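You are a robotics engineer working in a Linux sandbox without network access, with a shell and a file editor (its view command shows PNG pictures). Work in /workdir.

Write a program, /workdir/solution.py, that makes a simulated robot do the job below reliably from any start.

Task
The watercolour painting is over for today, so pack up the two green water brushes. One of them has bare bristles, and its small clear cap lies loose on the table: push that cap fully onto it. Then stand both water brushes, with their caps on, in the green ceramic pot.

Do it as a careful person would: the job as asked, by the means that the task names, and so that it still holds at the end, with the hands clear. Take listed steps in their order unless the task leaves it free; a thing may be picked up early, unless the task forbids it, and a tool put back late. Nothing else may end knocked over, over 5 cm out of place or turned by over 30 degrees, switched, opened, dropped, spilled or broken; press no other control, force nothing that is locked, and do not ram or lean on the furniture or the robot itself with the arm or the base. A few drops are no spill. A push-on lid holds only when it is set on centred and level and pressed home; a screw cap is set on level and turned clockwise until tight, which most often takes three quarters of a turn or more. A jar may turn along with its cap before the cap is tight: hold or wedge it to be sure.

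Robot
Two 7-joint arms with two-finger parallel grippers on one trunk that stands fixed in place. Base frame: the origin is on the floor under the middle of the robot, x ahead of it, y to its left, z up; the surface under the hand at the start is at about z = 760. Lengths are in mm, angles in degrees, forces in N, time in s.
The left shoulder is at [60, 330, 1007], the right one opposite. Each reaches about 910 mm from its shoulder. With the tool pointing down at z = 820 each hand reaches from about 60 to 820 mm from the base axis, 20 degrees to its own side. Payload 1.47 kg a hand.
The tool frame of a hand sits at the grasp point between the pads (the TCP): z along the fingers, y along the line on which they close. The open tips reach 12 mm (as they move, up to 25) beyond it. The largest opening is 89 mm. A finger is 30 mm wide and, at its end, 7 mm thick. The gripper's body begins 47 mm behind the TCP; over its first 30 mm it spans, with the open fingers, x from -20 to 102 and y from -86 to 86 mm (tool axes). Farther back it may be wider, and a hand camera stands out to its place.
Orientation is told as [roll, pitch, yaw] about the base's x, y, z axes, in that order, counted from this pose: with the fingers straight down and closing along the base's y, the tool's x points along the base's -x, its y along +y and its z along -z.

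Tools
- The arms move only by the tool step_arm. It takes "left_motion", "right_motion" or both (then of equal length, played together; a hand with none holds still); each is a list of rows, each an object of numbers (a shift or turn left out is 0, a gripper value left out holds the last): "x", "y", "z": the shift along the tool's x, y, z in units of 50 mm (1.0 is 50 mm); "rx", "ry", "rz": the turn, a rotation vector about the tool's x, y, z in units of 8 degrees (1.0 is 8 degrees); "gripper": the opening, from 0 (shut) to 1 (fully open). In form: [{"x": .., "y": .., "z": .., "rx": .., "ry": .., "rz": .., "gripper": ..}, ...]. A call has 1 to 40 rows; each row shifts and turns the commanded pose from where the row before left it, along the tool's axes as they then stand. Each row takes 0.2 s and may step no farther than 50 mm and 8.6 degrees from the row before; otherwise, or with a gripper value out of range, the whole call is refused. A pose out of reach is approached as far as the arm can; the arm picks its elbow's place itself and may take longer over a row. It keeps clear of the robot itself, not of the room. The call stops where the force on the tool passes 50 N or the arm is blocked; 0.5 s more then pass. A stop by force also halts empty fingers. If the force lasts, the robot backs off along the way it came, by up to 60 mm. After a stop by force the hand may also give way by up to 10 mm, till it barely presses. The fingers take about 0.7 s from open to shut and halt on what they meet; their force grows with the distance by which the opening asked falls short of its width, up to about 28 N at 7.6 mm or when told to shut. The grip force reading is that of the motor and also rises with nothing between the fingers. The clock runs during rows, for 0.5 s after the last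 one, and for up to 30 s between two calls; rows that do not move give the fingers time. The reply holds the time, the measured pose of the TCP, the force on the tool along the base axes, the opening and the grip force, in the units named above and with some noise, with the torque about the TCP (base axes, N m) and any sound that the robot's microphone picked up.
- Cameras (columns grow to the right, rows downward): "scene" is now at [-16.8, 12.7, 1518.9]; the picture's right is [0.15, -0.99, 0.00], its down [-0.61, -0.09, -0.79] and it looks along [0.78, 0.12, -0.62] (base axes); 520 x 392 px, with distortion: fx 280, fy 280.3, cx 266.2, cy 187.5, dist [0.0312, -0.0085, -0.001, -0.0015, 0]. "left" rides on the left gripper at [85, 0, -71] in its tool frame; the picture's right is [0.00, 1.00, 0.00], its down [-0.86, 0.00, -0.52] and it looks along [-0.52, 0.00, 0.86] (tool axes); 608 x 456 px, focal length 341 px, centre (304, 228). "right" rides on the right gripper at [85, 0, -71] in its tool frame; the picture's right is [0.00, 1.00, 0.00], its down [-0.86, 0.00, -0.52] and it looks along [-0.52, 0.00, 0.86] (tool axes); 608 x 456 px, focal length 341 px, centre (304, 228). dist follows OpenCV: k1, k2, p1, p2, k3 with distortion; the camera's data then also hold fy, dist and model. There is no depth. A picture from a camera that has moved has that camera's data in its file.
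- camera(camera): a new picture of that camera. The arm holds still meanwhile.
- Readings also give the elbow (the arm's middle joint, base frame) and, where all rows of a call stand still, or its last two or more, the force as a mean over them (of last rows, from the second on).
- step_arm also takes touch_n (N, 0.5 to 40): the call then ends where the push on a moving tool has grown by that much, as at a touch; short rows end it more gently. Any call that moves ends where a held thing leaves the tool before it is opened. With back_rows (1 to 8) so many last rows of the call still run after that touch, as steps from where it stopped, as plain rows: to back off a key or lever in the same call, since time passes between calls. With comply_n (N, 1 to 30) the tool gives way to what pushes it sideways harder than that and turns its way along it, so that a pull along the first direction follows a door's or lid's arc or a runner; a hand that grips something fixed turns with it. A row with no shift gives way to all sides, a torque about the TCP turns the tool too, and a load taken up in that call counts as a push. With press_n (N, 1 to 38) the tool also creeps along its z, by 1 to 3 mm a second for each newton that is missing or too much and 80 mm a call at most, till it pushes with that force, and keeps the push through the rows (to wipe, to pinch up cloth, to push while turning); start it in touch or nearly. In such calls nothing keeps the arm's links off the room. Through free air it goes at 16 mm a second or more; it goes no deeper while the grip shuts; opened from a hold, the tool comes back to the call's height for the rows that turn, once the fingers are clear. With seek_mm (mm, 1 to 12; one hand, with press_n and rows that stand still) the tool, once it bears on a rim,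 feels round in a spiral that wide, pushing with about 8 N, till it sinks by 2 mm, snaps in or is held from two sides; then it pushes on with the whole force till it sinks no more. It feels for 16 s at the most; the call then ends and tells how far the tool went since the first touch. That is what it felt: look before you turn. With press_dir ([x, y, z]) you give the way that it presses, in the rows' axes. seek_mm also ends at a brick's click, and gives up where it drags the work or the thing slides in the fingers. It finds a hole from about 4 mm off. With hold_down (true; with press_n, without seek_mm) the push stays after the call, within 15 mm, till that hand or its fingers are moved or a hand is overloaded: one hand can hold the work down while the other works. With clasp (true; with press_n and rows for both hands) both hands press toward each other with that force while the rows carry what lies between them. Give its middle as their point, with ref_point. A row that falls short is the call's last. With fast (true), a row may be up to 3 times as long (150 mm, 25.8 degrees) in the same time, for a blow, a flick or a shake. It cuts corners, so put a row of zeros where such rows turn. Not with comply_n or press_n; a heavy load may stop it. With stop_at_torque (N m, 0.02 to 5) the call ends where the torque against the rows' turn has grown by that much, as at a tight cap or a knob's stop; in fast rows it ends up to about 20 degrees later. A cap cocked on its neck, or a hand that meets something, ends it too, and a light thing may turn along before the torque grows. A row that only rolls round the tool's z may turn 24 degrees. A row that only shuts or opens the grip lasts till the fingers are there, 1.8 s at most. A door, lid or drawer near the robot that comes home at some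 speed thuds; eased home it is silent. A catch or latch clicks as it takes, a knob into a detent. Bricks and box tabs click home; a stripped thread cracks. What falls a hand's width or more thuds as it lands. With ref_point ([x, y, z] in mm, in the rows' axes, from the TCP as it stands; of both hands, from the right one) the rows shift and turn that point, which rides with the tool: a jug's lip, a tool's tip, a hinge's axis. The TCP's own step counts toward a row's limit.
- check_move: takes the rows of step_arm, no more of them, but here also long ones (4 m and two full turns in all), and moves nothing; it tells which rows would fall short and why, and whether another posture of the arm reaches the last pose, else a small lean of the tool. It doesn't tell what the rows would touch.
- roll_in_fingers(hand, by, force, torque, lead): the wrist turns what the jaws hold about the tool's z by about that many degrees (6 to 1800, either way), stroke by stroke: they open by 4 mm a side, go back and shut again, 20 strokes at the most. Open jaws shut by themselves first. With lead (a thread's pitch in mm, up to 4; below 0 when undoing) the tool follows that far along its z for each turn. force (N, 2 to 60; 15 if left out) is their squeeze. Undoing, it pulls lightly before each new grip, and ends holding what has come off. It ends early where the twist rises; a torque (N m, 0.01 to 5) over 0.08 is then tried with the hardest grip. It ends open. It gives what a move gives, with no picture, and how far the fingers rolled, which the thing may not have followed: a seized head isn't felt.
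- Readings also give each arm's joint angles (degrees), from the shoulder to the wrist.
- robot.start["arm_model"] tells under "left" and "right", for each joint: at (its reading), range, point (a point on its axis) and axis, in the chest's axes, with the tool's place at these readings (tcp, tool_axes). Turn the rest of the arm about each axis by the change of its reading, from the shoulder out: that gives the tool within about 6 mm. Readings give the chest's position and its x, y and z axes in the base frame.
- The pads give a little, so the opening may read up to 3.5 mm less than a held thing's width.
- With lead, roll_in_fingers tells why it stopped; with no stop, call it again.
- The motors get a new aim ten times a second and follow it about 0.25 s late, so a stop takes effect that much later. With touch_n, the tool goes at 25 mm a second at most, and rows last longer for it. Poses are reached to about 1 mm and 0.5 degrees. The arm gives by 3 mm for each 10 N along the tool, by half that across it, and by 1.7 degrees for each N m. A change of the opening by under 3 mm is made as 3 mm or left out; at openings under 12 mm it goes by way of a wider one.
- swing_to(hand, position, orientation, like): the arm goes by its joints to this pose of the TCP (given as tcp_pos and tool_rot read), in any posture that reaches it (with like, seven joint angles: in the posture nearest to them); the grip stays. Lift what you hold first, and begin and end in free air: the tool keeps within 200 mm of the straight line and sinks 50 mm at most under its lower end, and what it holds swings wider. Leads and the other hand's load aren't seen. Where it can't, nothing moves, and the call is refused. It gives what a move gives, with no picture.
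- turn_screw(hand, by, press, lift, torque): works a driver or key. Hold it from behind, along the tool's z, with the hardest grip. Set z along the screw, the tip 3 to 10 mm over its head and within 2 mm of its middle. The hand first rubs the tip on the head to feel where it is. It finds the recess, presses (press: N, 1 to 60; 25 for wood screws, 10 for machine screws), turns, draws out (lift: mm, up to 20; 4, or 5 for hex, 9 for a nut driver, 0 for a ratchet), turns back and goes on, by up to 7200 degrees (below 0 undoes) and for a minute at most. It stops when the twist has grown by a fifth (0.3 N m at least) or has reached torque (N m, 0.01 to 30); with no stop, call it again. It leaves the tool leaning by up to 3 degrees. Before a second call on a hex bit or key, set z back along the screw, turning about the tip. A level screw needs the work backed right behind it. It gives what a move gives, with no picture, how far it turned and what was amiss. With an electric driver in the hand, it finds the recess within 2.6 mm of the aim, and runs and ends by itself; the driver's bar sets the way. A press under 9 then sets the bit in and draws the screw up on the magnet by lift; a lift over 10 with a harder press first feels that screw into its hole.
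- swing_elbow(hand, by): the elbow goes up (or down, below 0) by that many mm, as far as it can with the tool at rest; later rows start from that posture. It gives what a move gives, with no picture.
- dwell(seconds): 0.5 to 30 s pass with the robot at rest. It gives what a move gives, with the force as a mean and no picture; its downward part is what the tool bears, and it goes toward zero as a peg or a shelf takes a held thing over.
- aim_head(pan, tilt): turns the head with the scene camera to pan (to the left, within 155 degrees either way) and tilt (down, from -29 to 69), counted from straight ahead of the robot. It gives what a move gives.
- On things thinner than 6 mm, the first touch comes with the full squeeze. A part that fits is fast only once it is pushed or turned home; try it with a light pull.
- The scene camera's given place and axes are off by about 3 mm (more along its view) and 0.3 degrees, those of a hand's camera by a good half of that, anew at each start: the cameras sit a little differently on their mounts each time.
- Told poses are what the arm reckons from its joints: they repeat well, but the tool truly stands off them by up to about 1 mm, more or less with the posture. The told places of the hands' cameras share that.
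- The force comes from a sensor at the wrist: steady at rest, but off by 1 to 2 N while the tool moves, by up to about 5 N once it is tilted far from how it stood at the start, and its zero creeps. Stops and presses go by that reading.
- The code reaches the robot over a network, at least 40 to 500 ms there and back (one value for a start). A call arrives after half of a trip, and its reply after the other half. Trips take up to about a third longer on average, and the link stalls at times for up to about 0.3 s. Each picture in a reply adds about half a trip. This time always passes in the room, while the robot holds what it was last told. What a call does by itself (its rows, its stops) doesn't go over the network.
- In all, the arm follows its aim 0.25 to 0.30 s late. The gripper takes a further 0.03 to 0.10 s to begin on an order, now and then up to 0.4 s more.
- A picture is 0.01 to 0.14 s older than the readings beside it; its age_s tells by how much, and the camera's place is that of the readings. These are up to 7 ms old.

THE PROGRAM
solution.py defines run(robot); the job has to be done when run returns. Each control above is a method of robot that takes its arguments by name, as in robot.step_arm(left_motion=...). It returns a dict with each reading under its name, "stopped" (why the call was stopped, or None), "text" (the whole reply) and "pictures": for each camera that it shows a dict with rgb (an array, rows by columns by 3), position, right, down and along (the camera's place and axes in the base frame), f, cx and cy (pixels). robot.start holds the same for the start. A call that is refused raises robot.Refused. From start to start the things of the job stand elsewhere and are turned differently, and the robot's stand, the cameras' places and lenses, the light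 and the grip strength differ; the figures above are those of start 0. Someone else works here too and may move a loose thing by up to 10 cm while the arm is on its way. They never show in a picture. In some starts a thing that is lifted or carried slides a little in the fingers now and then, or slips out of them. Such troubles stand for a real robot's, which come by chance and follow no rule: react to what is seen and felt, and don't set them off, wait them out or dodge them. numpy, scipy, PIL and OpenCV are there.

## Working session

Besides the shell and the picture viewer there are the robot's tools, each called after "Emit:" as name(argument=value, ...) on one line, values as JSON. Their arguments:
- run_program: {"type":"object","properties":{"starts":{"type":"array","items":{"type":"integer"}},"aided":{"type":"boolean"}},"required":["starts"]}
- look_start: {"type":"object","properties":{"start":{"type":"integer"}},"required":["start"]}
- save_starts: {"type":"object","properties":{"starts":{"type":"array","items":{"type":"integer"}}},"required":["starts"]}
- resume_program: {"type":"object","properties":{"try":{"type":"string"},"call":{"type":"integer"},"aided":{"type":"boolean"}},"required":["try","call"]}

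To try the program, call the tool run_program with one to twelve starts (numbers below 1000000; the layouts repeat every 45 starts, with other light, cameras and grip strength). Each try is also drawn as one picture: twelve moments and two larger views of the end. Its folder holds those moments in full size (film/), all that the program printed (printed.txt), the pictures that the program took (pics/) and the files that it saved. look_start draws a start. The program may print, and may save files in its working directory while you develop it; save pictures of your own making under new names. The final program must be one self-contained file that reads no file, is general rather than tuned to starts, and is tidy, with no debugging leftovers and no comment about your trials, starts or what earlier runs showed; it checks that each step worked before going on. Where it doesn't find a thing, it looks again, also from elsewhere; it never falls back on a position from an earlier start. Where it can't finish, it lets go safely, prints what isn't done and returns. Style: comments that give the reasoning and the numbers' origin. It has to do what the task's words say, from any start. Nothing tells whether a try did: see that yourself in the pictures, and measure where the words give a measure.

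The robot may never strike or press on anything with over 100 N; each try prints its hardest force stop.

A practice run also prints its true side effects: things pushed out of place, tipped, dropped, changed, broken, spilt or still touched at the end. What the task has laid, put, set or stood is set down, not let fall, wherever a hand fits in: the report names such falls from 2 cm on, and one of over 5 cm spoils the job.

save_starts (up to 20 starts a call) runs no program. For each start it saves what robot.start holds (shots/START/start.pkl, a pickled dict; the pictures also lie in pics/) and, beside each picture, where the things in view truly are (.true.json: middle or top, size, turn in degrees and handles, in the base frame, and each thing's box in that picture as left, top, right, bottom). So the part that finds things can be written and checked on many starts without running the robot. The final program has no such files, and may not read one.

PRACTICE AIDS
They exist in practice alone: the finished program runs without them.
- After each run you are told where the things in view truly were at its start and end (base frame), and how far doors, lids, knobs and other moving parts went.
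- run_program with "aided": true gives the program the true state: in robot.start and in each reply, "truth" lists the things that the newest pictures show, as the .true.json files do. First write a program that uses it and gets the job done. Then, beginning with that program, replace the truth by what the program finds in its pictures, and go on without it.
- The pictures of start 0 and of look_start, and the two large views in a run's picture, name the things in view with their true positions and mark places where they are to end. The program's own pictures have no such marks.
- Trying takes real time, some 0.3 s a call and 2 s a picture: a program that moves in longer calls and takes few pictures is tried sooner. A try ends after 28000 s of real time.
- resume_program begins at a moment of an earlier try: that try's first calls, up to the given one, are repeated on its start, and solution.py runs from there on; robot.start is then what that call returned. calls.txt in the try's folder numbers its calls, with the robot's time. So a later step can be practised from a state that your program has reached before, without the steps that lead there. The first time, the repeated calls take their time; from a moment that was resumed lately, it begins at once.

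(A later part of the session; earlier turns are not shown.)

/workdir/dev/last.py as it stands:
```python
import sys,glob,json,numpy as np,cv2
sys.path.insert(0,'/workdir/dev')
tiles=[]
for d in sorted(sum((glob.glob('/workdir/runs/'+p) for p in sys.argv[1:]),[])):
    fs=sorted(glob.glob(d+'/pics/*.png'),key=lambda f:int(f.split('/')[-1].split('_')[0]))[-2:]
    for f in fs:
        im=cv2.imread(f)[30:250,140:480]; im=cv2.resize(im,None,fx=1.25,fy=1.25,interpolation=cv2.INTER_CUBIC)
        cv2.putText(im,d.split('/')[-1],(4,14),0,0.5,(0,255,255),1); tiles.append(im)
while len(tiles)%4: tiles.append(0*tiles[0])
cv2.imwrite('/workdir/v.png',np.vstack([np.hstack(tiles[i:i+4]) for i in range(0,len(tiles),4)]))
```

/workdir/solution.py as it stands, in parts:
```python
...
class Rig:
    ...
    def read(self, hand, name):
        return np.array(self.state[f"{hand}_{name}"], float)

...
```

Emit:
run_program(starts=[600025,610051,620077,630103,640129,650155,660181,670207,680233,690259])

```text
start 600025: the program ran to its end; ended at 376 s after 238 calls; force stops 0; side effects: none; picture: runs/059_start600025/film.png
truly, at the start (base frame, mm): painting water brush middle [652.0, -182.0, 768.0], turned -179.0 degrees; spare water brush middle [705.0, 197.0, 768.0], turned -79.0 degrees; brush pot middle [435.0, 373.0, 810.0], turned -74.0 degrees; black gesso jar lid middle [669.0, 270.0, 814.0], turned 5.0 degrees; white art board middle [660.0, -500.0, 761.0], turned -3.0 degrees; spare water brush cap middle [646.0, 185.0, 771.0], turned -79.0 degrees; black gesso jar middle [669.0, 270.0, 789.0], turned 5.0 degrees; black ink pad lid middle [660.0, -720.0, 774.0], turned -94.0 degrees; black ink pad middle [660.0, -720.0, 767.0], turned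 -94.0 degrees
truly, at the end (base frame, mm): painting water brush middle [426.0, 349.0, 840.0], turned -106.0 degrees; brush pot top [435.0, 373.0, 767.0], turned -74.0 degrees; spare water brush middle [444.0, 358.0, 832.0], turned -2.0 degrees; painting water brush cap middle [421.0, 335.0, 898.0], turned -7.0 degrees; spare water brush cap middle [432.0, 330.0, 884.0], turned -2.0 degrees; brush pot middle [435.0, 373.0, 810.0], turned -74.0 degrees; flat gesso brush middle [659.0, 534.0, 765.0], turned -2.0 degrees; white art board middle [660.0, -500.0, 761.0], turned -3.0 degrees; heat tool cord middle [695.0, 540.0, 767.0]; black ink pad lid middle [660.0, -720.0, 774.0], turned -94.0 degrees; black ink pad middle [660.0, -720.0, 767.0], turned -94.0 degrees; heat tool middle [722.0, 411.0, 782.0], turned 86.0 degrees; black gesso jar lid middle [669.0, 270.0, 814.0], turned 5.0 degrees; quarter sheet of kitchen paper middle [725.0, -345.0, 760.0], its own corners [[663.0, -298.0, 760.0], [678.0, -407.0, 760.0], [787.0, -392.0, 760.0], [772.0, -283.0, 760.0]], 100% lying open; black gesso jar middle [669.0, 270.0, 789.0], turned 5.0 degrees; peony rubber stamp middle [840.0, -575.0, 771.0], turned -95.0 degrees
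truly, parts that move: upper clip handle turns from 0 (shut) to 24 (open) degrees: -0 at the start, -0 to -0 on the way, -0 at the end; heat tool switch slides from 0 (shut) to 8 (open) mm: 0 at the start, 0 to 0 on the way, 0 at the end; journal cover turns from 0 (shut) to 189 (open) degrees: -0 at the start, -0 to -0 on the way, -0 at the end

start 610051: the program ran to its end; ended at 364 s after 242 calls; force stops 0; side effects: none; picture: runs/059_start610051/film.png
truly, at the start (base frame, mm): painting water brush middle [652.0, -182.0, 768.0], turned -179.0 degrees; brush pot top [357.0, 122.0, 767.0], turned 144.0 degrees; spare water brush middle [705.0, 197.0, 768.0], turned -79.0 degrees; brush pot middle [357.0, 122.0, 810.0], turned 144.0 degrees; black gesso jar lid middle [669.0, 270.0, 814.0], turned 5.0 degrees; spare water brush cap middle [646.0, 185.0, 771.0], turned -79.0 degrees; black gesso jar middle [669.0, 270.0, 789.0], turned 5.0 degrees; upper clip handle middle [712.0, 235.0, 770.0], turned to -0.0 degrees (shut 0.0, open 24.0); wide letter clip middle [715.0, 231.0, 764.0], turned -142.0 degrees; stamped watercolour card middle [667.0, -9.0, 760.0], its own corners [[584.0, 87.0, 760.0], [593.0, -131.0, 760.0], [722.0, -125.0, 760.0], [794.0, 96.0, 760.0]], 100% lying open; painting water brush cap middle [750.0, 180.0, 765.0], turned -112.0 degrees; heat tool middle [722.0, 411.0, 782.0], turned 86.0 degrees; matte medium cap middle [844.0, 218.0, 863.0], turned -38.0 degrees
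truly, at the end (base frame, mm): painting water brush middle [355.0, 97.0, 840.0], turned -121.0 degrees; brush pot top [357.0, 122.0, 767.0], turned 144.0 degrees; spare water brush middle [368.0, 112.0, 831.0], turned -11.0 degrees; flat gesso brush middle [659.0, 534.0, 765.0], turned -2.0 degrees; white art board middle [660.0, -500.0, 761.0], turned -3.0 degrees; heat tool cord middle [695.0, 540.0, 767.0]; black ink pad lid middle [660.0, -720.0, 774.0], turned -94.0 degrees; black ink pad middle [660.0, -720.0, 767.0], turned -94.0 degrees; heat tool middle [722.0, 411.0, 782.0], turned 86.0 degrees; black gesso jar lid middle [669.0, 270.0, 814.0], turned 5.0 degrees; quarter sheet of kitchen paper middle [725.0, -345.0, 760.0], its own corners [[663.0, -298.0, 760.0], [678.0, -407.0, 760.0], [787.0, -392.0, 760.0], [772.0, -283.0, 760.0]], 100% lying open; black gesso jar middle [669.0, 270.0, 789.0], turned 5.0 degrees; sprig rubber stamp middle [830.0, -470.0, 771.0], turned -86.0 degrees; peony rubber stamp middle [840.0, -575.0, 771.0], turned -95.0 degrees
truly, parts that move: upper clip handle turns from 0 (shut) to 24 (open) degrees: -0 at the start, -0 to -0 on the way, -0 at the end; heat tool switch slides from 0 (shut) to 8 (open) mm: 0 at the start, 0 to 0 on the way, 0 at the end; journal cover turns from 0 (shut) to 189 (open) degrees: -0 at the start, -0 to -0 on the way, -0 at the end

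start 620077: the program ran to its end; ended at 362 s after 242 calls; force stops 0; side effects: none; picture: runs/059_start620077/film.png
truly, at the start (base frame, mm): painting water brush middle [652.0, -132.0, 768.0], turned -179.0 degrees; spare water brush middle [705.0, 247.0, 768.0], turned -79.0 degrees; black gesso jar lid middle [669.0, 320.0, 814.0], turned 5.0 degrees; heat tool switch middle [719.0, 425.0, 804.0], slid to 0.0 (shut 0.0, open 8.0); black gesso jar middle [669.0, 320.0, 789.0], turned 5.0 degrees; heat tool middle [721.0, 461.0, 782.0], turned 86.0 degrees; brush pot middle [328.0, 218.0, 810.0], turned -132.0 degrees; spare water brush cap middle [646.0, 235.0, 771.0], turned -79.0 degrees; flat gesso brush middle [659.0, 584.0, 765.0], turned -2.0 degrees; upper clip handle middle [712.0, 285.0, 770.0], turned to -0.0 degrees (shut 0.0, open 24.0); heat tool cord middle [695.0, 590.0, 767.0]; wide letter clip middle [715.0, 281.0, 764.0], turned -142.0 degrees; matte medium cap middle [844.0, 269.0, 863.0], turned -38.0 degrees; stamped watercolour card middle [667.0, 42.0, 760.0], its own corners [[584.0, 137.0, 760.0], [593.0, -80.0, 760.0], [722.0, -74.0, 760.0], [794.0, 146.0, 760.0]], 100% lying open; matte medium bottle middle [844.0, 269.0, 814.0], turned -38.0 degrees
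truly, at the end (base frame, mm): painting water brush middle [319.0, 208.0, 831.0], turned -11.0 degrees; spare water brush middle [338.0, 205.0, 832.0], turned -11.0 degrees; flat gesso brush middle [659.0, 584.0, 765.0], turned -2.0 degrees; black ink pad lid middle [660.0, -670.0, 774.0], turned -94.0 degrees; black ink pad middle [660.0, -670.0, 767.0], turned -94.0 degrees; white art board middle [660.0, -450.0, 761.0], turned -3.0 degrees; heat tool cord middle [695.0, 590.0, 767.0]; heat tool middle [721.0, 461.0, 782.0], turned 86.0 degrees; black gesso jar lid middle [669.0, 320.0, 814.0], turned 5.0 degrees; black gesso jar middle [669.0, 320.0, 789.0], turned 5.0 degrees; brush pot middle [328.0, 218.0, 810.0], turned -132.0 degrees; spare water brush cap middle [330.0, 174.0, 882.0], turned -11.0 degrees; painting water brush cap middle [318.0, 175.0, 881.0], turned 70.0 degrees; upper clip handle middle [712.0, 285.0, 770.0], turned to -0.0 degrees (shut 0.0, open 24.0); quarter sheet of kitchen paper middle [725.0, -295.0, 760.0], its own corners [[663.0, -248.0, 760.0], [678.0, -357.0, 760.0], [787.0, -342.0, 760.0], [772.0, -233.0, 760.0]], 100% lying open; peony rubber stamp middle [840.0, -525.0, 771.0], turned -95.0 degrees
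truly, parts that move: heat tool switch slides from 0 (shut) to 8 (open) mm: 0 at the start, 0 to 0 on the way, 0 at the end; upper clip handle turns from 0 (shut) to 24 (open) degrees: -0 at the start, -0 to -0 on the way, -0 at the end; journal cover turns from 0 (shut) to 189 (open) degrees: -0 at the start, -0 to -0 on the way, -0 at the end

start 630103: the program ran to its end; ended at 446 s after 255 calls; force stops 0; side effects: none; picture: runs/059_start630103/film.png
truly, at the start (base frame, mm): painting water brush middle [652.0, -232.0, 768.0], turned -179.0 degrees; brush pot top [585.0, -58.0, 767.0], turned 116.0 degrees; spare water brush middle [705.0, 147.0, 768.0], turned -79.0 degrees; black gesso jar lid middle [669.0, 220.0, 814.0], turned 5.0 degrees; brush pot middle [585.0, -58.0, 810.0], turned 116.0 degrees; spare water brush cap middle [646.0, 135.0, 771.0], turned -79.0 degrees; black gesso jar middle [669.0, 220.0, 789.0], turned 5.0 degrees; upper clip handle middle [712.0, 185.0, 770.0], turned to -0.0 degrees (shut 0.0, open 24.0); wide letter clip middle [715.0, 181.0, 764.0], turned -142.0 degrees; heat tool switch middle [719.0, 325.0, 804.0], slid to 0.0 (shut 0.0, open 8.0); stamped watercolour card middle [667.0, -59.0, 760.0], its own corners [[584.0, 37.0, 760.0], [593.0, -181.0, 760.0], [722.0, -175.0, 760.0], [794.0, 46.0, 760.0]], 100% lying open; painting water brush cap middle [750.0, 130.0, 765.0], turned -112.0 degrees; heat tool middle [722.0, 361.0, 782.0], turned 86.0 degrees; matte medium cap middle [844.0, 168.0, 863.0], turned -38.0 degrees
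truly, at the end (base frame, mm): painting water brush middle [586.0, -83.0, 840.0], turned -126.0 degrees; spare water brush middle [576.0, -66.0, 831.0], turned -16.0 degrees; white art board middle [660.0, -550.0, 761.0], turned -3.0 degrees; flat gesso brush middle [659.0, 484.0, 765.0], turned -2.0 degrees; heat tool cord middle [695.0, 490.0, 767.0]; black ink pad lid middle [660.0, -770.0, 774.0], turned -94.0 degrees; black ink pad middle [660.0, -770.0, 767.0], turned -94.0 degrees; quarter sheet of kitchen paper middle [725.0, -395.0, 760.0], its own corners [[663.0, -348.0, 760.0], [678.0, -457.0, 760.0], [787.0, -442.0, 760.0], [772.0, -333.0, 760.0]], 100% lying open; heat tool middle [722.0, 361.0, 782.0], turned 86.0 degrees; sprig rubber stamp middle [830.0, -520.0, 771.0], turned -86.0 degrees; black gesso jar lid middle [669.0, 220.0, 814.0], turned 5.0 degrees
truly, parts that move: upper clip handle turns from 0 (shut) to 24 (open) degrees: -0 at the start, -0 to -0 on the way, -0 at the end; heat tool switch slides from 0 (shut) to 8 (open) mm: 0 at the start, 0 to 0 on the way, 0 at the end; journal cover turns from 0 (shut) to 189 (open) degrees: -0 at the start, -0 to -0 on the way, -0 at the end

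start 640129: the program ran to its end; ended at 369 s after 240 calls; force stops 0; side effects: none; picture: runs/059_start640129/film.png
truly, at the start (base frame, mm): painting water brush middle [652.0, -132.0, 768.0], turned -179.0 degrees; spare water brush middle [705.0, 247.0, 768.0], turned -79.0 degrees; brush pot middle [514.0, 195.0, 810.0], turned 81.0 degrees; stamped watercolour card middle [667.0, 41.0, 760.0], its own corners [[584.0, 137.0, 760.0], [593.0, -81.0, 760.0], [722.0, -75.0, 760.0], [794.0, 146.0, 760.0]], 100% lying open; black gesso jar lid middle [669.0, 320.0, 814.0], turned 5.0 degrees; spare water brush cap middle [646.0, 235.0, 771.0], turned -79.0 degrees; black gesso jar middle [669.0, 320.0, 789.0], turned 5.0 degrees; quarter sheet of kitchen paper middle [725.0, -295.0, 760.0], its own corners [[663.0, -248.0, 760.0], [678.0, -357.0, 760.0], [787.0, -342.0, 760.0], [772.0, -233.0, 760.0]], 100% lying open; black disc magnet middle [829.0, -137.0, 770.0], turned -98.0 degrees; black disc magnet middle [828.0, -157.0, 770.0], turned -84.0 degrees; upper clip handle middle [712.0, 285.0, 770.0], turned to -0.0 degrees (shut 0.0, open 24.0)
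truly, at the end (base frame, mm): painting water brush middle [515.0, 172.0, 838.0], turned -149.0 degrees; spare water brush middle [505.0, 189.0, 831.0], turned -54.0 degrees; flat gesso brush middle [659.0, 584.0, 765.0], turned -2.0 degrees; black ink pad lid middle [660.0, -670.0, 774.0], turned -94.0 degrees; black ink pad middle [660.0, -670.0, 767.0], turned -94.0 degrees; white art board middle [660.0, -450.0, 761.0], turned -3.0 degrees; heat tool cord middle [695.0, 590.0, 767.0]; heat tool middle [722.0, 461.0, 782.0], turned 86.0 degrees; black gesso jar lid middle [669.0, 320.0, 814.0], turned 5.0 degrees; black gesso jar middle [669.0, 320.0, 789.0], turned 5.0 degrees; spare water brush cap middle [487.0, 161.0, 881.0], turned -54.0 degrees; brush pot middle [514.0, 195.0, 810.0], turned 81.0 degrees; painting water brush cap middle [511.0, 152.0, 894.0], turned -71.0 degrees; upper clip handle middle [712.0, 285.0, 770.0], turned to -0.0 degrees (shut 0.0, open 24.0); quarter sheet of kitchen paper middle [725.0, -295.0, 760.0], its own corners [[663.0, -248.0, 760.0], [678.0, -357.0, 760.0], [787.0, -342.0, 760.0], [772.0, -233.0, 760.0]], 100% lying open; peony rubber stamp middle [840.0, -525.0, 771.0], turned -95.0 degrees
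truly, parts that move: upper clip handle turns from 0 (shut) to 24 (open) degrees: -0 at the start, -0 to -0 on the way, -0 at the end; heat tool switch slides from 0 (shut) to 8 (open) mm: 0 at the start, 0 to 0 on the way, 0 at the end; journal cover turns from 0 (shut) to 189 (open) degrees: -0 at the start, -0 to -0 on the way, -0 at the end

start 650155: the program ran to its end; ended at 473 s after 282 calls; force stops 0; side effects: none; picture: runs/059_start650155/film.png
truly, at the start (base frame, mm): painting water brush middle [652.0, -182.0, 768.0], turned -179.0 degrees; brush pot top [435.0, 373.0, 767.0], turned -74.0 degrees; spare water brush middle [705.0, 197.0, 768.0], turned -79.0 degrees; brush pot middle [435.0, 373.0, 810.0], turned -74.0 degrees; black gesso jar lid middle [669.0, 270.0, 814.0], turned 5.0 degrees; black gesso jar middle [669.0, 270.0, 789.0], turned 5.0 degrees; heat tool switch middle [719.0, 375.0, 804.0], slid to 0.0 (shut 0.0, open 8.0); stamped watercolour card middle [667.0, -9.0, 760.0], its own corners [[584.0, 87.0, 760.0], [593.0, -131.0, 760.0], [722.0, -125.0, 760.0], [794.0, 96.0, 760.0]], 100% lying open; spare water brush cap middle [646.0, 185.0, 771.0], turned -79.0 degrees; heat tool middle [722.0, 411.0, 782.0], turned 86.0 degrees; upper clip handle middle [712.0, 235.0, 770.0], turned to -0.0 degrees (shut 0.0, open 24.0); wide letter clip middle [715.0, 231.0, 764.0], turned -142.0 degrees; flat gesso brush middle [659.0, 534.0, 765.0], turned -2.0 degrees; heat tool cord middle [695.0, 540.0, 767.0]; painting water brush cap middle [750.0, 180.0, 765.0], turned -112.0 degrees; matte medium cap middle [844.0, 218.0, 863.0], turned -38.0 degrees
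truly, at the end (base frame, mm): painting water brush middle [432.0, 351.0, 837.0], turned -118.0 degrees; brush pot top [435.0, 373.0, 767.0], turned -74.0 degrees; spare water brush middle [451.0, 353.0, 840.0], turned 9.0 degrees; spare water brush cap middle [459.0, 341.0, 898.0], turned 9.0 degrees; painting water brush cap middle [444.0, 331.0, 892.0], turned -11.0 degrees; brush pot middle [435.0, 373.0, 810.0], turned -74.0 degrees; flat gesso brush middle [659.0, 534.0, 765.0], turned -2.0 degrees; white art board middle [660.0, -500.0, 761.0], turned -3.0 degrees; heat tool cord middle [695.0, 540.0, 767.0]; black ink pad lid middle [660.0, -720.0, 774.0], turned -94.0 degrees; black ink pad middle [660.0, -720.0, 767.0], turned -94.0 degrees; heat tool middle [722.0, 411.0, 782.0], turned 86.0 degrees; black gesso jar lid middle [669.0, 270.0, 814.0], turned 5.0 degrees; black gesso jar middle [669.0, 270.0, 789.0], turned 5.0 degrees; quarter sheet of kitchen paper middle [725.0, -345.0, 760.0], its own corners [[663.0, -298.0, 760.0], [678.0, -407.0, 760.0], [787.0, -392.0, 760.0], [772.0, -283.0, 760.0]], 100% lying open; peony rubber stamp middle [840.0, -575.0, 771.0], turned -95.0 degrees
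truly, parts that move: heat tool switch slides from 0 (shut) to 8 (open) mm: 0 at the start, 0 to 0 on the way, 0 at the end; upper clip handle turns from 0 (shut) to 24 (open) degrees: -0 at the start, -0 to -0 on the way, -0 at the end; journal cover turns from 0 (shut) to 189 (open) degrees: -0 at the start, -0 to -0 on the way, -0 at the end
Trying again: the left arm was stopped: stopped in row 7 (left hand): the held thing left the tool; the commanded pose is now the measured one.

start 660181: the program ran to its end; ended at 371 s after 230 calls; force stops 0; side effects: none; picture: runs/059_start660181/film.png
truly, at the start (base frame, mm): painting water brush middle [652.0, -182.0, 768.0], turned -179.0 degrees; spare water brush middle [705.0, 197.0, 768.0], turned -79.0 degrees; brush pot middle [357.0, 122.0, 810.0], turned 144.0 degrees; quarter sheet of kitchen paper middle [725.0, -345.0, 760.0], its own corners [[663.0, -298.0, 760.0], [678.0, -407.0, 760.0], [787.0, -392.0, 760.0], [772.0, -283.0, 760.0]], 100% lying open; stamped watercolour card middle [667.0, -9.0, 760.0], its own corners [[584.0, 87.0, 760.0], [593.0, -131.0, 760.0], [722.0, -125.0, 760.0], [794.0, 96.0, 760.0]], 100% lying open; black disc magnet middle [828.0, -207.0, 770.0], turned -84.0 degrees; black disc magnet middle [829.0, -187.0, 770.0], turned -98.0 degrees; black disc magnet middle [830.0, -225.0, 770.0], turned -87.0 degrees; black disc magnet middle [846.0, -204.0, 770.0], turned -102.0 degrees; black disc magnet middle [847.0, -187.0, 770.0], turned -70.0 degrees; black disc magnet middle [848.0, -222.0, 770.0], turned -85.0 degrees; black gesso jar lid middle [669.0, 270.0, 814.0], turned 5.0 degrees; rinse water jar middle [850.0, -335.0, 807.0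], turned -90.0 degrees; pink steel magnet plate middle [858.0, -209.0, 763.0], turned -89.0 degrees; black gesso jar middle [669.0, 270.0, 789.0], turned 5.0 degrees; spare water brush cap middle [646.0, 185.0, 771.0], turned -79.0 degrees
truly, at the end (base frame, mm): painting water brush middle [353.0, 97.0, 840.0], turned -117.0 degrees; brush pot top [357.0, 122.0, 767.0], turned 144.0 degrees; spare water brush middle [367.0, 112.0, 831.0], turned -15.0 degrees; flat gesso brush middle [659.0, 534.0, 765.0], turned -2.0 degrees; white art board middle [660.0, -500.0, 761.0], turned -3.0 degrees; heat tool cord middle [695.0, 540.0, 767.0]; black ink pad lid middle [660.0, -720.0, 774.0], turned -94.0 degrees; black ink pad middle [660.0, -720.0, 767.0], turned -94.0 degrees; heat tool middle [722.0, 411.0, 782.0], turned 86.0 degrees; black gesso jar lid middle [669.0, 270.0, 814.0], turned 5.0 degrees; quarter sheet of kitchen paper middle [725.0, -345.0, 760.0], its own corners [[663.0, -298.0, 760.0], [678.0, -407.0, 760.0], [787.0, -392.0, 760.0], [772.0, -283.0, 760.0]], 100% lying open; black gesso jar middle [669.0, 270.0, 789.0], turned 5.0 degrees; peony rubber stamp middle [840.0, -575.0, 771.0], turned -95.0 degrees; sprig rubber stamp middle [830.0, -470.0, 771.0], turned -86.0 degrees
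truly, parts that move: heat tool switch slides from 0 (shut) to 8 (open) mm: 0 at the start, 0 to 0 on the way, 0 at the end; upper clip handle turns from 0 (shut) to 24 (open) degrees: -0 at the start, -0 to -0 on the way, -0 at the end; journal cover turns from 0 (shut) to 189 (open) degrees: -0 at the start, -0 to -0 on the way, -0 at the end

start 670207: the program ran to its end; ended at 426 s after 280 calls; force stops 0; side effects: none; picture: runs/059_start670207/film.png
truly, at the start (base frame, mm): painting water brush middle [652.0, -132.0, 768.0], turned -179.0 degrees; spare water brush middle [705.0, 247.0, 768.0], turned -79.0 degrees; black gesso jar lid middle [669.0, 320.0, 814.0], turned 5.0 degrees; black ink pad lid middle [660.0, -670.0, 774.0], turned -94.0 degrees; black gesso jar middle [669.0, 320.0, 789.0], turned 5.0 degrees; spare water brush cap middle [646.0, 235.0, 771.0], turned -79.0 degrees; black ink pad middle [660.0, -670.0, 767.0], turned -94.0 degrees; brush pot middle [328.0, 218.0, 810.0], turned -132.0 degrees; white art board middle [660.0, -450.0, 761.0], turned -3.0 degrees; upper clip handle middle [712.0, 285.0, 770.0], turned to -0.0 degrees (shut 0.0, open 24.0); heat tool switch middle [719.0, 425.0, 804.0], slid to 0.0 (shut 0.0, open 8.0); wide letter clip middle [715.0, 281.0, 764.0], turned -142.0 degrees; heat tool middle [721.0, 461.0, 782.0], turned 86.0 degrees; painting water brush cap middle [750.0, 230.0, 765.0], turned -112.0 degrees; matte medium cap middle [844.0, 269.0, 863.0], turned -38.0 degrees; matte medium bottle middle [844.0, 269.0, 814.0], turned -38.0 degrees
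truly, at the end (base frame, mm): painting water brush middle [317.0, 196.0, 839.0], turned -125.0 degrees; spare water brush middle [337.0, 206.0, 831.0], turned 0.0 degrees; flat gesso brush middle [659.0, 584.0, 765.0], turned -2.0 degrees; black ink pad lid middle [660.0, -670.0, 774.0], turned -94.0 degrees; black ink pad middle [660.0, -670.0, 767.0], turned -94.0 degrees; white art board middle [660.0, -450.0, 761.0], turned -3.0 degrees; heat tool cord middle [695.0, 590.0, 767.0]; heat tool middle [721.0, 461.0, 782.0], turned 86.0 degrees; black gesso jar lid middle [669.0, 320.0, 814.0], turned 5.0 degrees; black gesso jar middle [669.0, 320.0, 789.0], turned 5.0 degrees; brush pot middle [328.0, 218.0, 810.0], turned -132.0 degrees; painting water brush cap middle [305.0, 184.0, 897.0], turned -24.0 degrees; spare water brush cap middle [331.0, 174.0, 882.0], turned 0.0 degrees; upper clip handle middle [712.0, 285.0, 770.0], turned to -0.0 degrees (shut 0.0, open 24.0); quarter sheet of kitchen paper middle [725.0, -295.0, 760.0], its own corners [[663.0, -248.0, 760.0], [678.0, -357.0, 760.0], [787.0, -342.0, 760.0], [772.0, -233.0, 760.0]], 100% lying open; peony rubber stamp middle [840.0, -525.0, 771.0], turned -95.0 degrees
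truly, parts that move: upper clip handle turns from 0 (shut) to 24 (open) degrees: -0 at the start, -0 to -0 on the way, -0 at the end; heat tool switch slides from 0 (shut) to 8 (open) mm: 0 at the start, 0 to 0 on the way, 0 at the end; journal cover turns from 0 (shut) to 189 (open) degrees: -0 at the start, -0 to -0 on the way, -0 at the end
Trying again: the right arm was stopped: stopped in row 2 (right hand): the held thing left the tool; the commanded pose is now the measured one.

start 680233: the program ran to its end; ended at 437 s after 263 calls; force stops 0; side effects: none; picture: runs/059_start680233/film.png
truly, at the start (base frame, mm): painting water brush middle [652.0, -232.0, 768.0], turned -179.0 degrees; brush pot top [585.0, -58.0, 767.0], turned 116.0 degrees; spare water brush middle [705.0, 147.0, 768.0], turned -79.0 degrees; brush pot middle [585.0, -58.0, 810.0], turned 116.0 degrees; black gesso jar lid middle [669.0, 220.0, 814.0], turned 5.0 degrees; spare water brush cap middle [646.0, 135.0, 771.0], turned -79.0 degrees; black gesso jar middle [669.0, 220.0, 789.0], turned 5.0 degrees; stamped watercolour card middle [667.0, -59.0, 760.0], its own corners [[584.0, 37.0, 760.0], [593.0, -181.0, 760.0], [722.0, -175.0, 760.0], [794.0, 46.0, 760.0]], 100% lying open; upper clip handle middle [712.0, 185.0, 770.0], turned to -0.0 degrees (shut 0.0, open 24.0); wide letter clip middle [715.0, 181.0, 764.0], turned -142.0 degrees; heat tool switch middle [719.0, 325.0, 804.0], slid to 0.0 (shut 0.0, open 8.0); heat tool middle [722.0, 361.0, 782.0], turned 86.0 degrees; painting water brush cap middle [750.0, 130.0, 765.0], turned -112.0 degrees
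truly, at the end (base frame, mm): spare water brush middle [573.0, -68.0, 832.0], turned -8.0 degrees; white art board middle [660.0, -550.0, 761.0], turned -3.0 degrees; flat gesso brush middle [659.0, 484.0, 765.0], turned -2.0 degrees; heat tool cord middle [695.0, 490.0, 767.0]; black ink pad lid middle [660.0, -770.0, 774.0], turned -94.0 degrees; black ink pad middle [660.0, -770.0, 767.0], turned -94.0 degrees; quarter sheet of kitchen paper middle [725.0, -395.0, 760.0], its own corners [[663.0, -348.0, 760.0], [678.0, -457.0, 760.0], [787.0, -442.0, 760.0], [772.0, -333.0, 760.0]], 100% lying open; heat tool middle [722.0, 361.0, 782.0], turned 86.0 degrees; black gesso jar lid middle [669.0, 220.0, 814.0], turned 5.0 degrees; sprig rubber stamp middle [830.0, -520.0, 771.0], turned -86.0 degrees
truly, parts that move: upper clip handle turns from 0 (shut) to 24 (open) degrees: -0 at the start, -0 to -0 on the way, -0 at the end; heat tool switch slides from 0 (shut) to 8 (open) mm: 0 at the start, 0 to 0 on the way, 0 at the end; journal cover turns from 0 (shut) to 189 (open) degrees: -0 at the start, -0 to -0 on the way, -0 at the end

start 690259: the program ran to its end; ended at 375 s after 235 calls; force stops 0; side effects: none; picture: runs/059_start690259/film.png
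truly, at the start (base frame, mm): painting water brush middle [652.0, -132.0, 768.0], turned -179.0 degrees; brush pot top [514.0, 195.0, 767.0], turned 81.0 degrees; spare water brush middle [705.0, 247.0, 768.0], turned -79.0 degrees; black gesso jar lid middle [669.0, 320.0, 814.0], turned 5.0 degrees; brush pot middle [514.0, 195.0, 810.0], turned 81.0 degrees; black gesso jar middle [669.0, 320.0, 789.0], turned 5.0 degrees; spare water brush cap middle [646.0, 235.0, 771.0], turned -79.0 degrees; heat tool switch middle [719.0, 425.0, 804.0], slid to 0.0 (shut 0.0, open 8.0); upper clip handle middle [712.0, 285.0, 770.0], turned to -0.0 degrees (shut 0.0, open 24.0); stamped watercolour card middle [667.0, 41.0, 760.0], its own corners [[584.0, 137.0, 760.0], [593.0, -81.0, 760.0], [722.0, -75.0, 760.0], [794.0, 146.0, 760.0]], 100% lying open; heat tool middle [722.0, 461.0, 782.0], turned 86.0 degrees; wide letter clip middle [715.0, 281.0, 764.0], turned -142.0 degrees; painting water brush cap middle [750.0, 230.0, 765.0], turned -112.0 degrees; matte medium cap middle [844.0, 268.0, 863.0], turned -38.0 degrees; flat gesso brush middle [659.0, 584.0, 765.0], turned -2.0 degrees; heat tool cord middle [695.0, 590.0, 767.0]
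truly, at the end (base frame, mm): painting water brush middle [511.0, 168.0, 840.0], turned -119.0 degrees; spare water brush middle [506.0, 188.0, 831.0], turned -55.0 degrees; flat gesso brush middle [659.0, 584.0, 765.0], turned -2.0 degrees; black ink pad lid middle [660.0, -670.0, 774.0], turned -94.0 degrees; black ink pad middle [660.0, -670.0, 767.0], turned -94.0 degrees; white art board middle [660.0, -450.0, 761.0], turned -3.0 degrees; heat tool cord middle [695.0, 590.0, 767.0]; heat tool middle [722.0, 461.0, 782.0], turned 86.0 degrees; black gesso jar lid middle [669.0, 320.0, 814.0], turned 5.0 degrees; black gesso jar middle [669.0, 320.0, 789.0], turned 5.0 degrees; brush pot middle [514.0, 195.0, 810.0], turned 81.0 degrees; painting water brush cap middle [510.0, 156.0, 899.0], turned -30.0 degrees; spare water brush cap middle [490.0, 158.0, 880.0], turned -55.0 degrees; upper clip handle middle [712.0, 285.0, 770.0], turned to -0.0 degrees (shut 0.0, open 24.0); quarter sheet of kitchen paper middle [725.0, -295.0, 760.0], its own corners [[663.0, -248.0, 760.0], [678.0, -357.0, 760.0], [787.0, -342.0, 760.0], [772.0, -233.0, 760.0]], 100% lying open; peony rubber stamp middle [840.0, -525.0, 771.0], turned -95.0 degrees
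truly, parts that move: heat tool switch slides from 0 (shut) to 8 (open) mm: 0 at the start, 0 to 0 on the way, 0 at the end; upper clip handle turns from 0 (shut) to 24 (open) degrees: -0 at the start, -0 to -0 on the way, -0 at the end; journal cover turns from 0 (shut) to 189 (open) degrees: -0 at the start, -0 to -0 on the way, -0 at the end
```

```bash
cd /workdir && python3 dev/last.py '059*' && python3 - <<'E'
import cv2
im=cv2.imread('/workdir/v.png'); cv2.imwrite('/workdir/v.png',cv2.resize(im,None,fx=0.9,fy=0.9,interpolation=cv2.INTER_AREA))
E
cmp solution.py runs/059_start690259/solution.py && echo same-as-tried; grep -n "truth\|pickle\|imwrite\|open(" solution.py; grep -n "print(" solution.py
```

```text
same-as-tried
1913:                print(f"Trying again: {trouble}.")
1937:        print(f"Giving up: {reason}.")
1943:            print("Not done: the cap is not known to be fully on its brush.")
1944:        print(f"Not done: only {len(scene.standing)} of the 2 water brushes are known to stand in the pot.")
```

View /workdir/v.png

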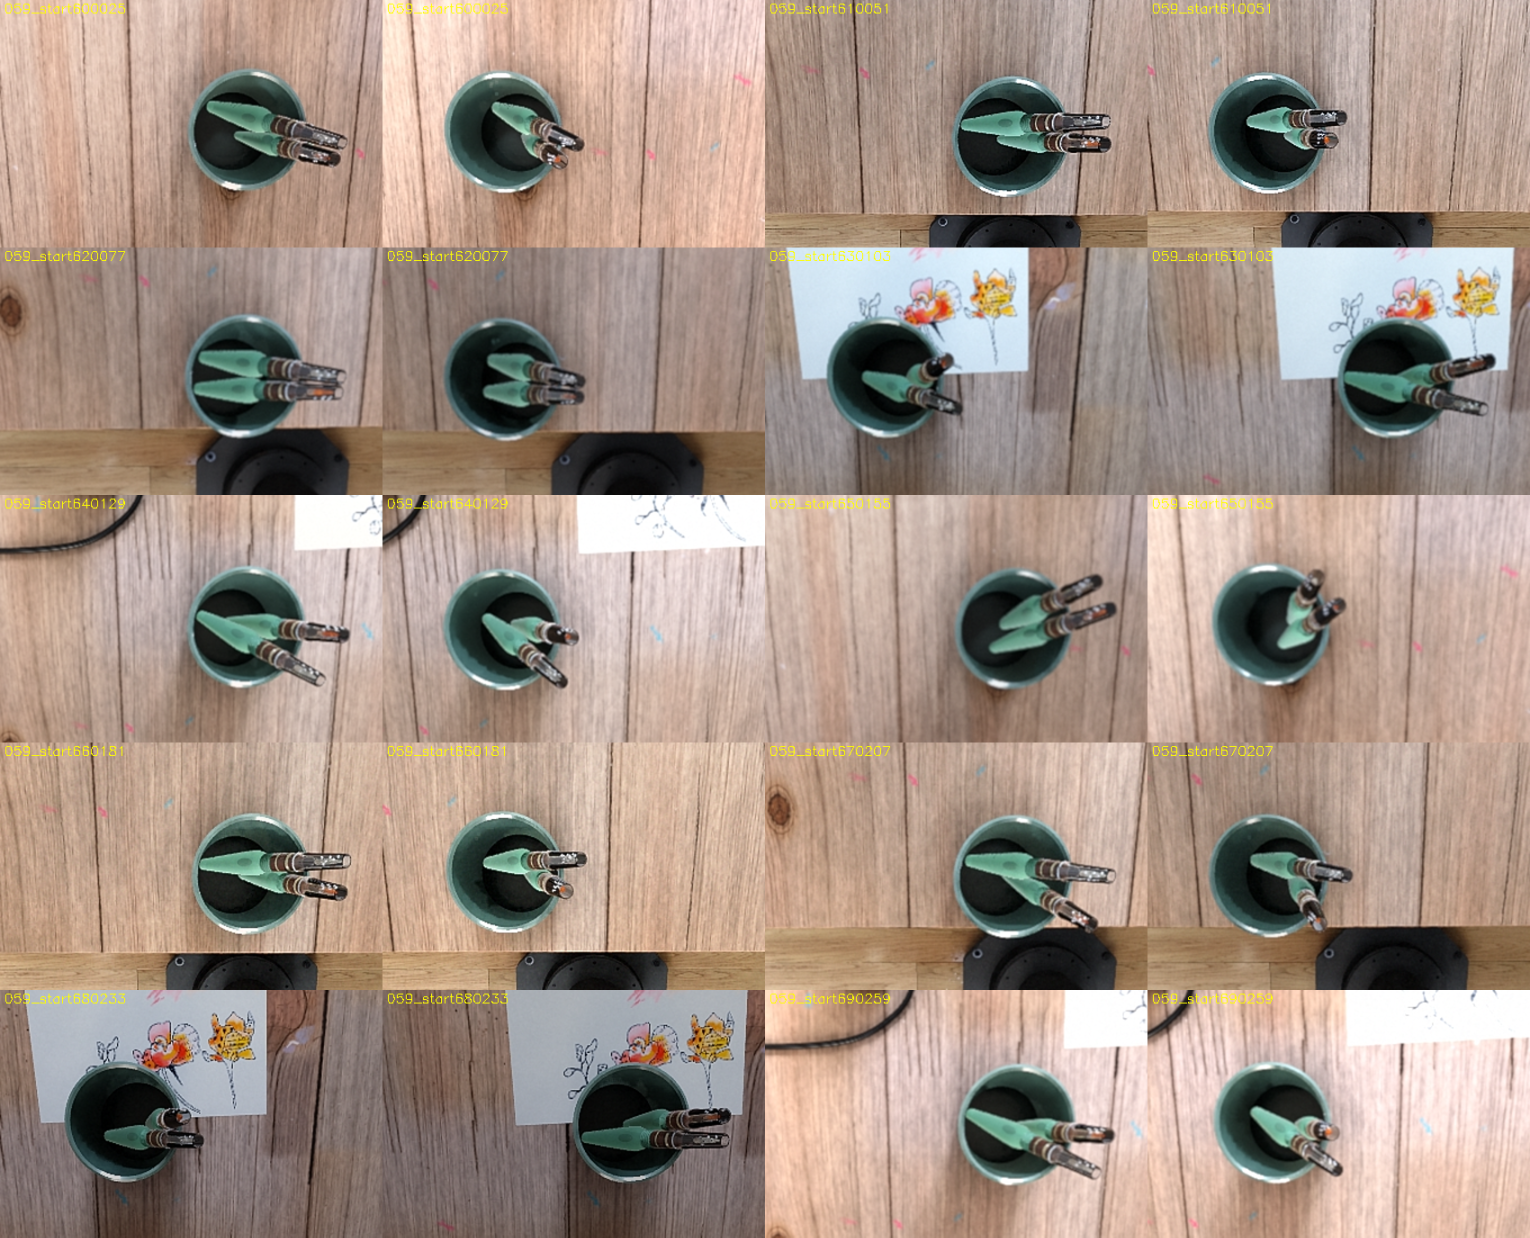

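```bash
cd /workdir && cmp solution.py dev/final_059.py && echo "identical to tried build" && python3 -c "import ast;ast.parse(open('solution.py').read());print('parses')" && wc -l solution.py && grep -nE "truth|open\(|pickle|imwrite|\.save\(" solution.py | head
```

```text
identical to tried build
parses
1944 solution.py
```

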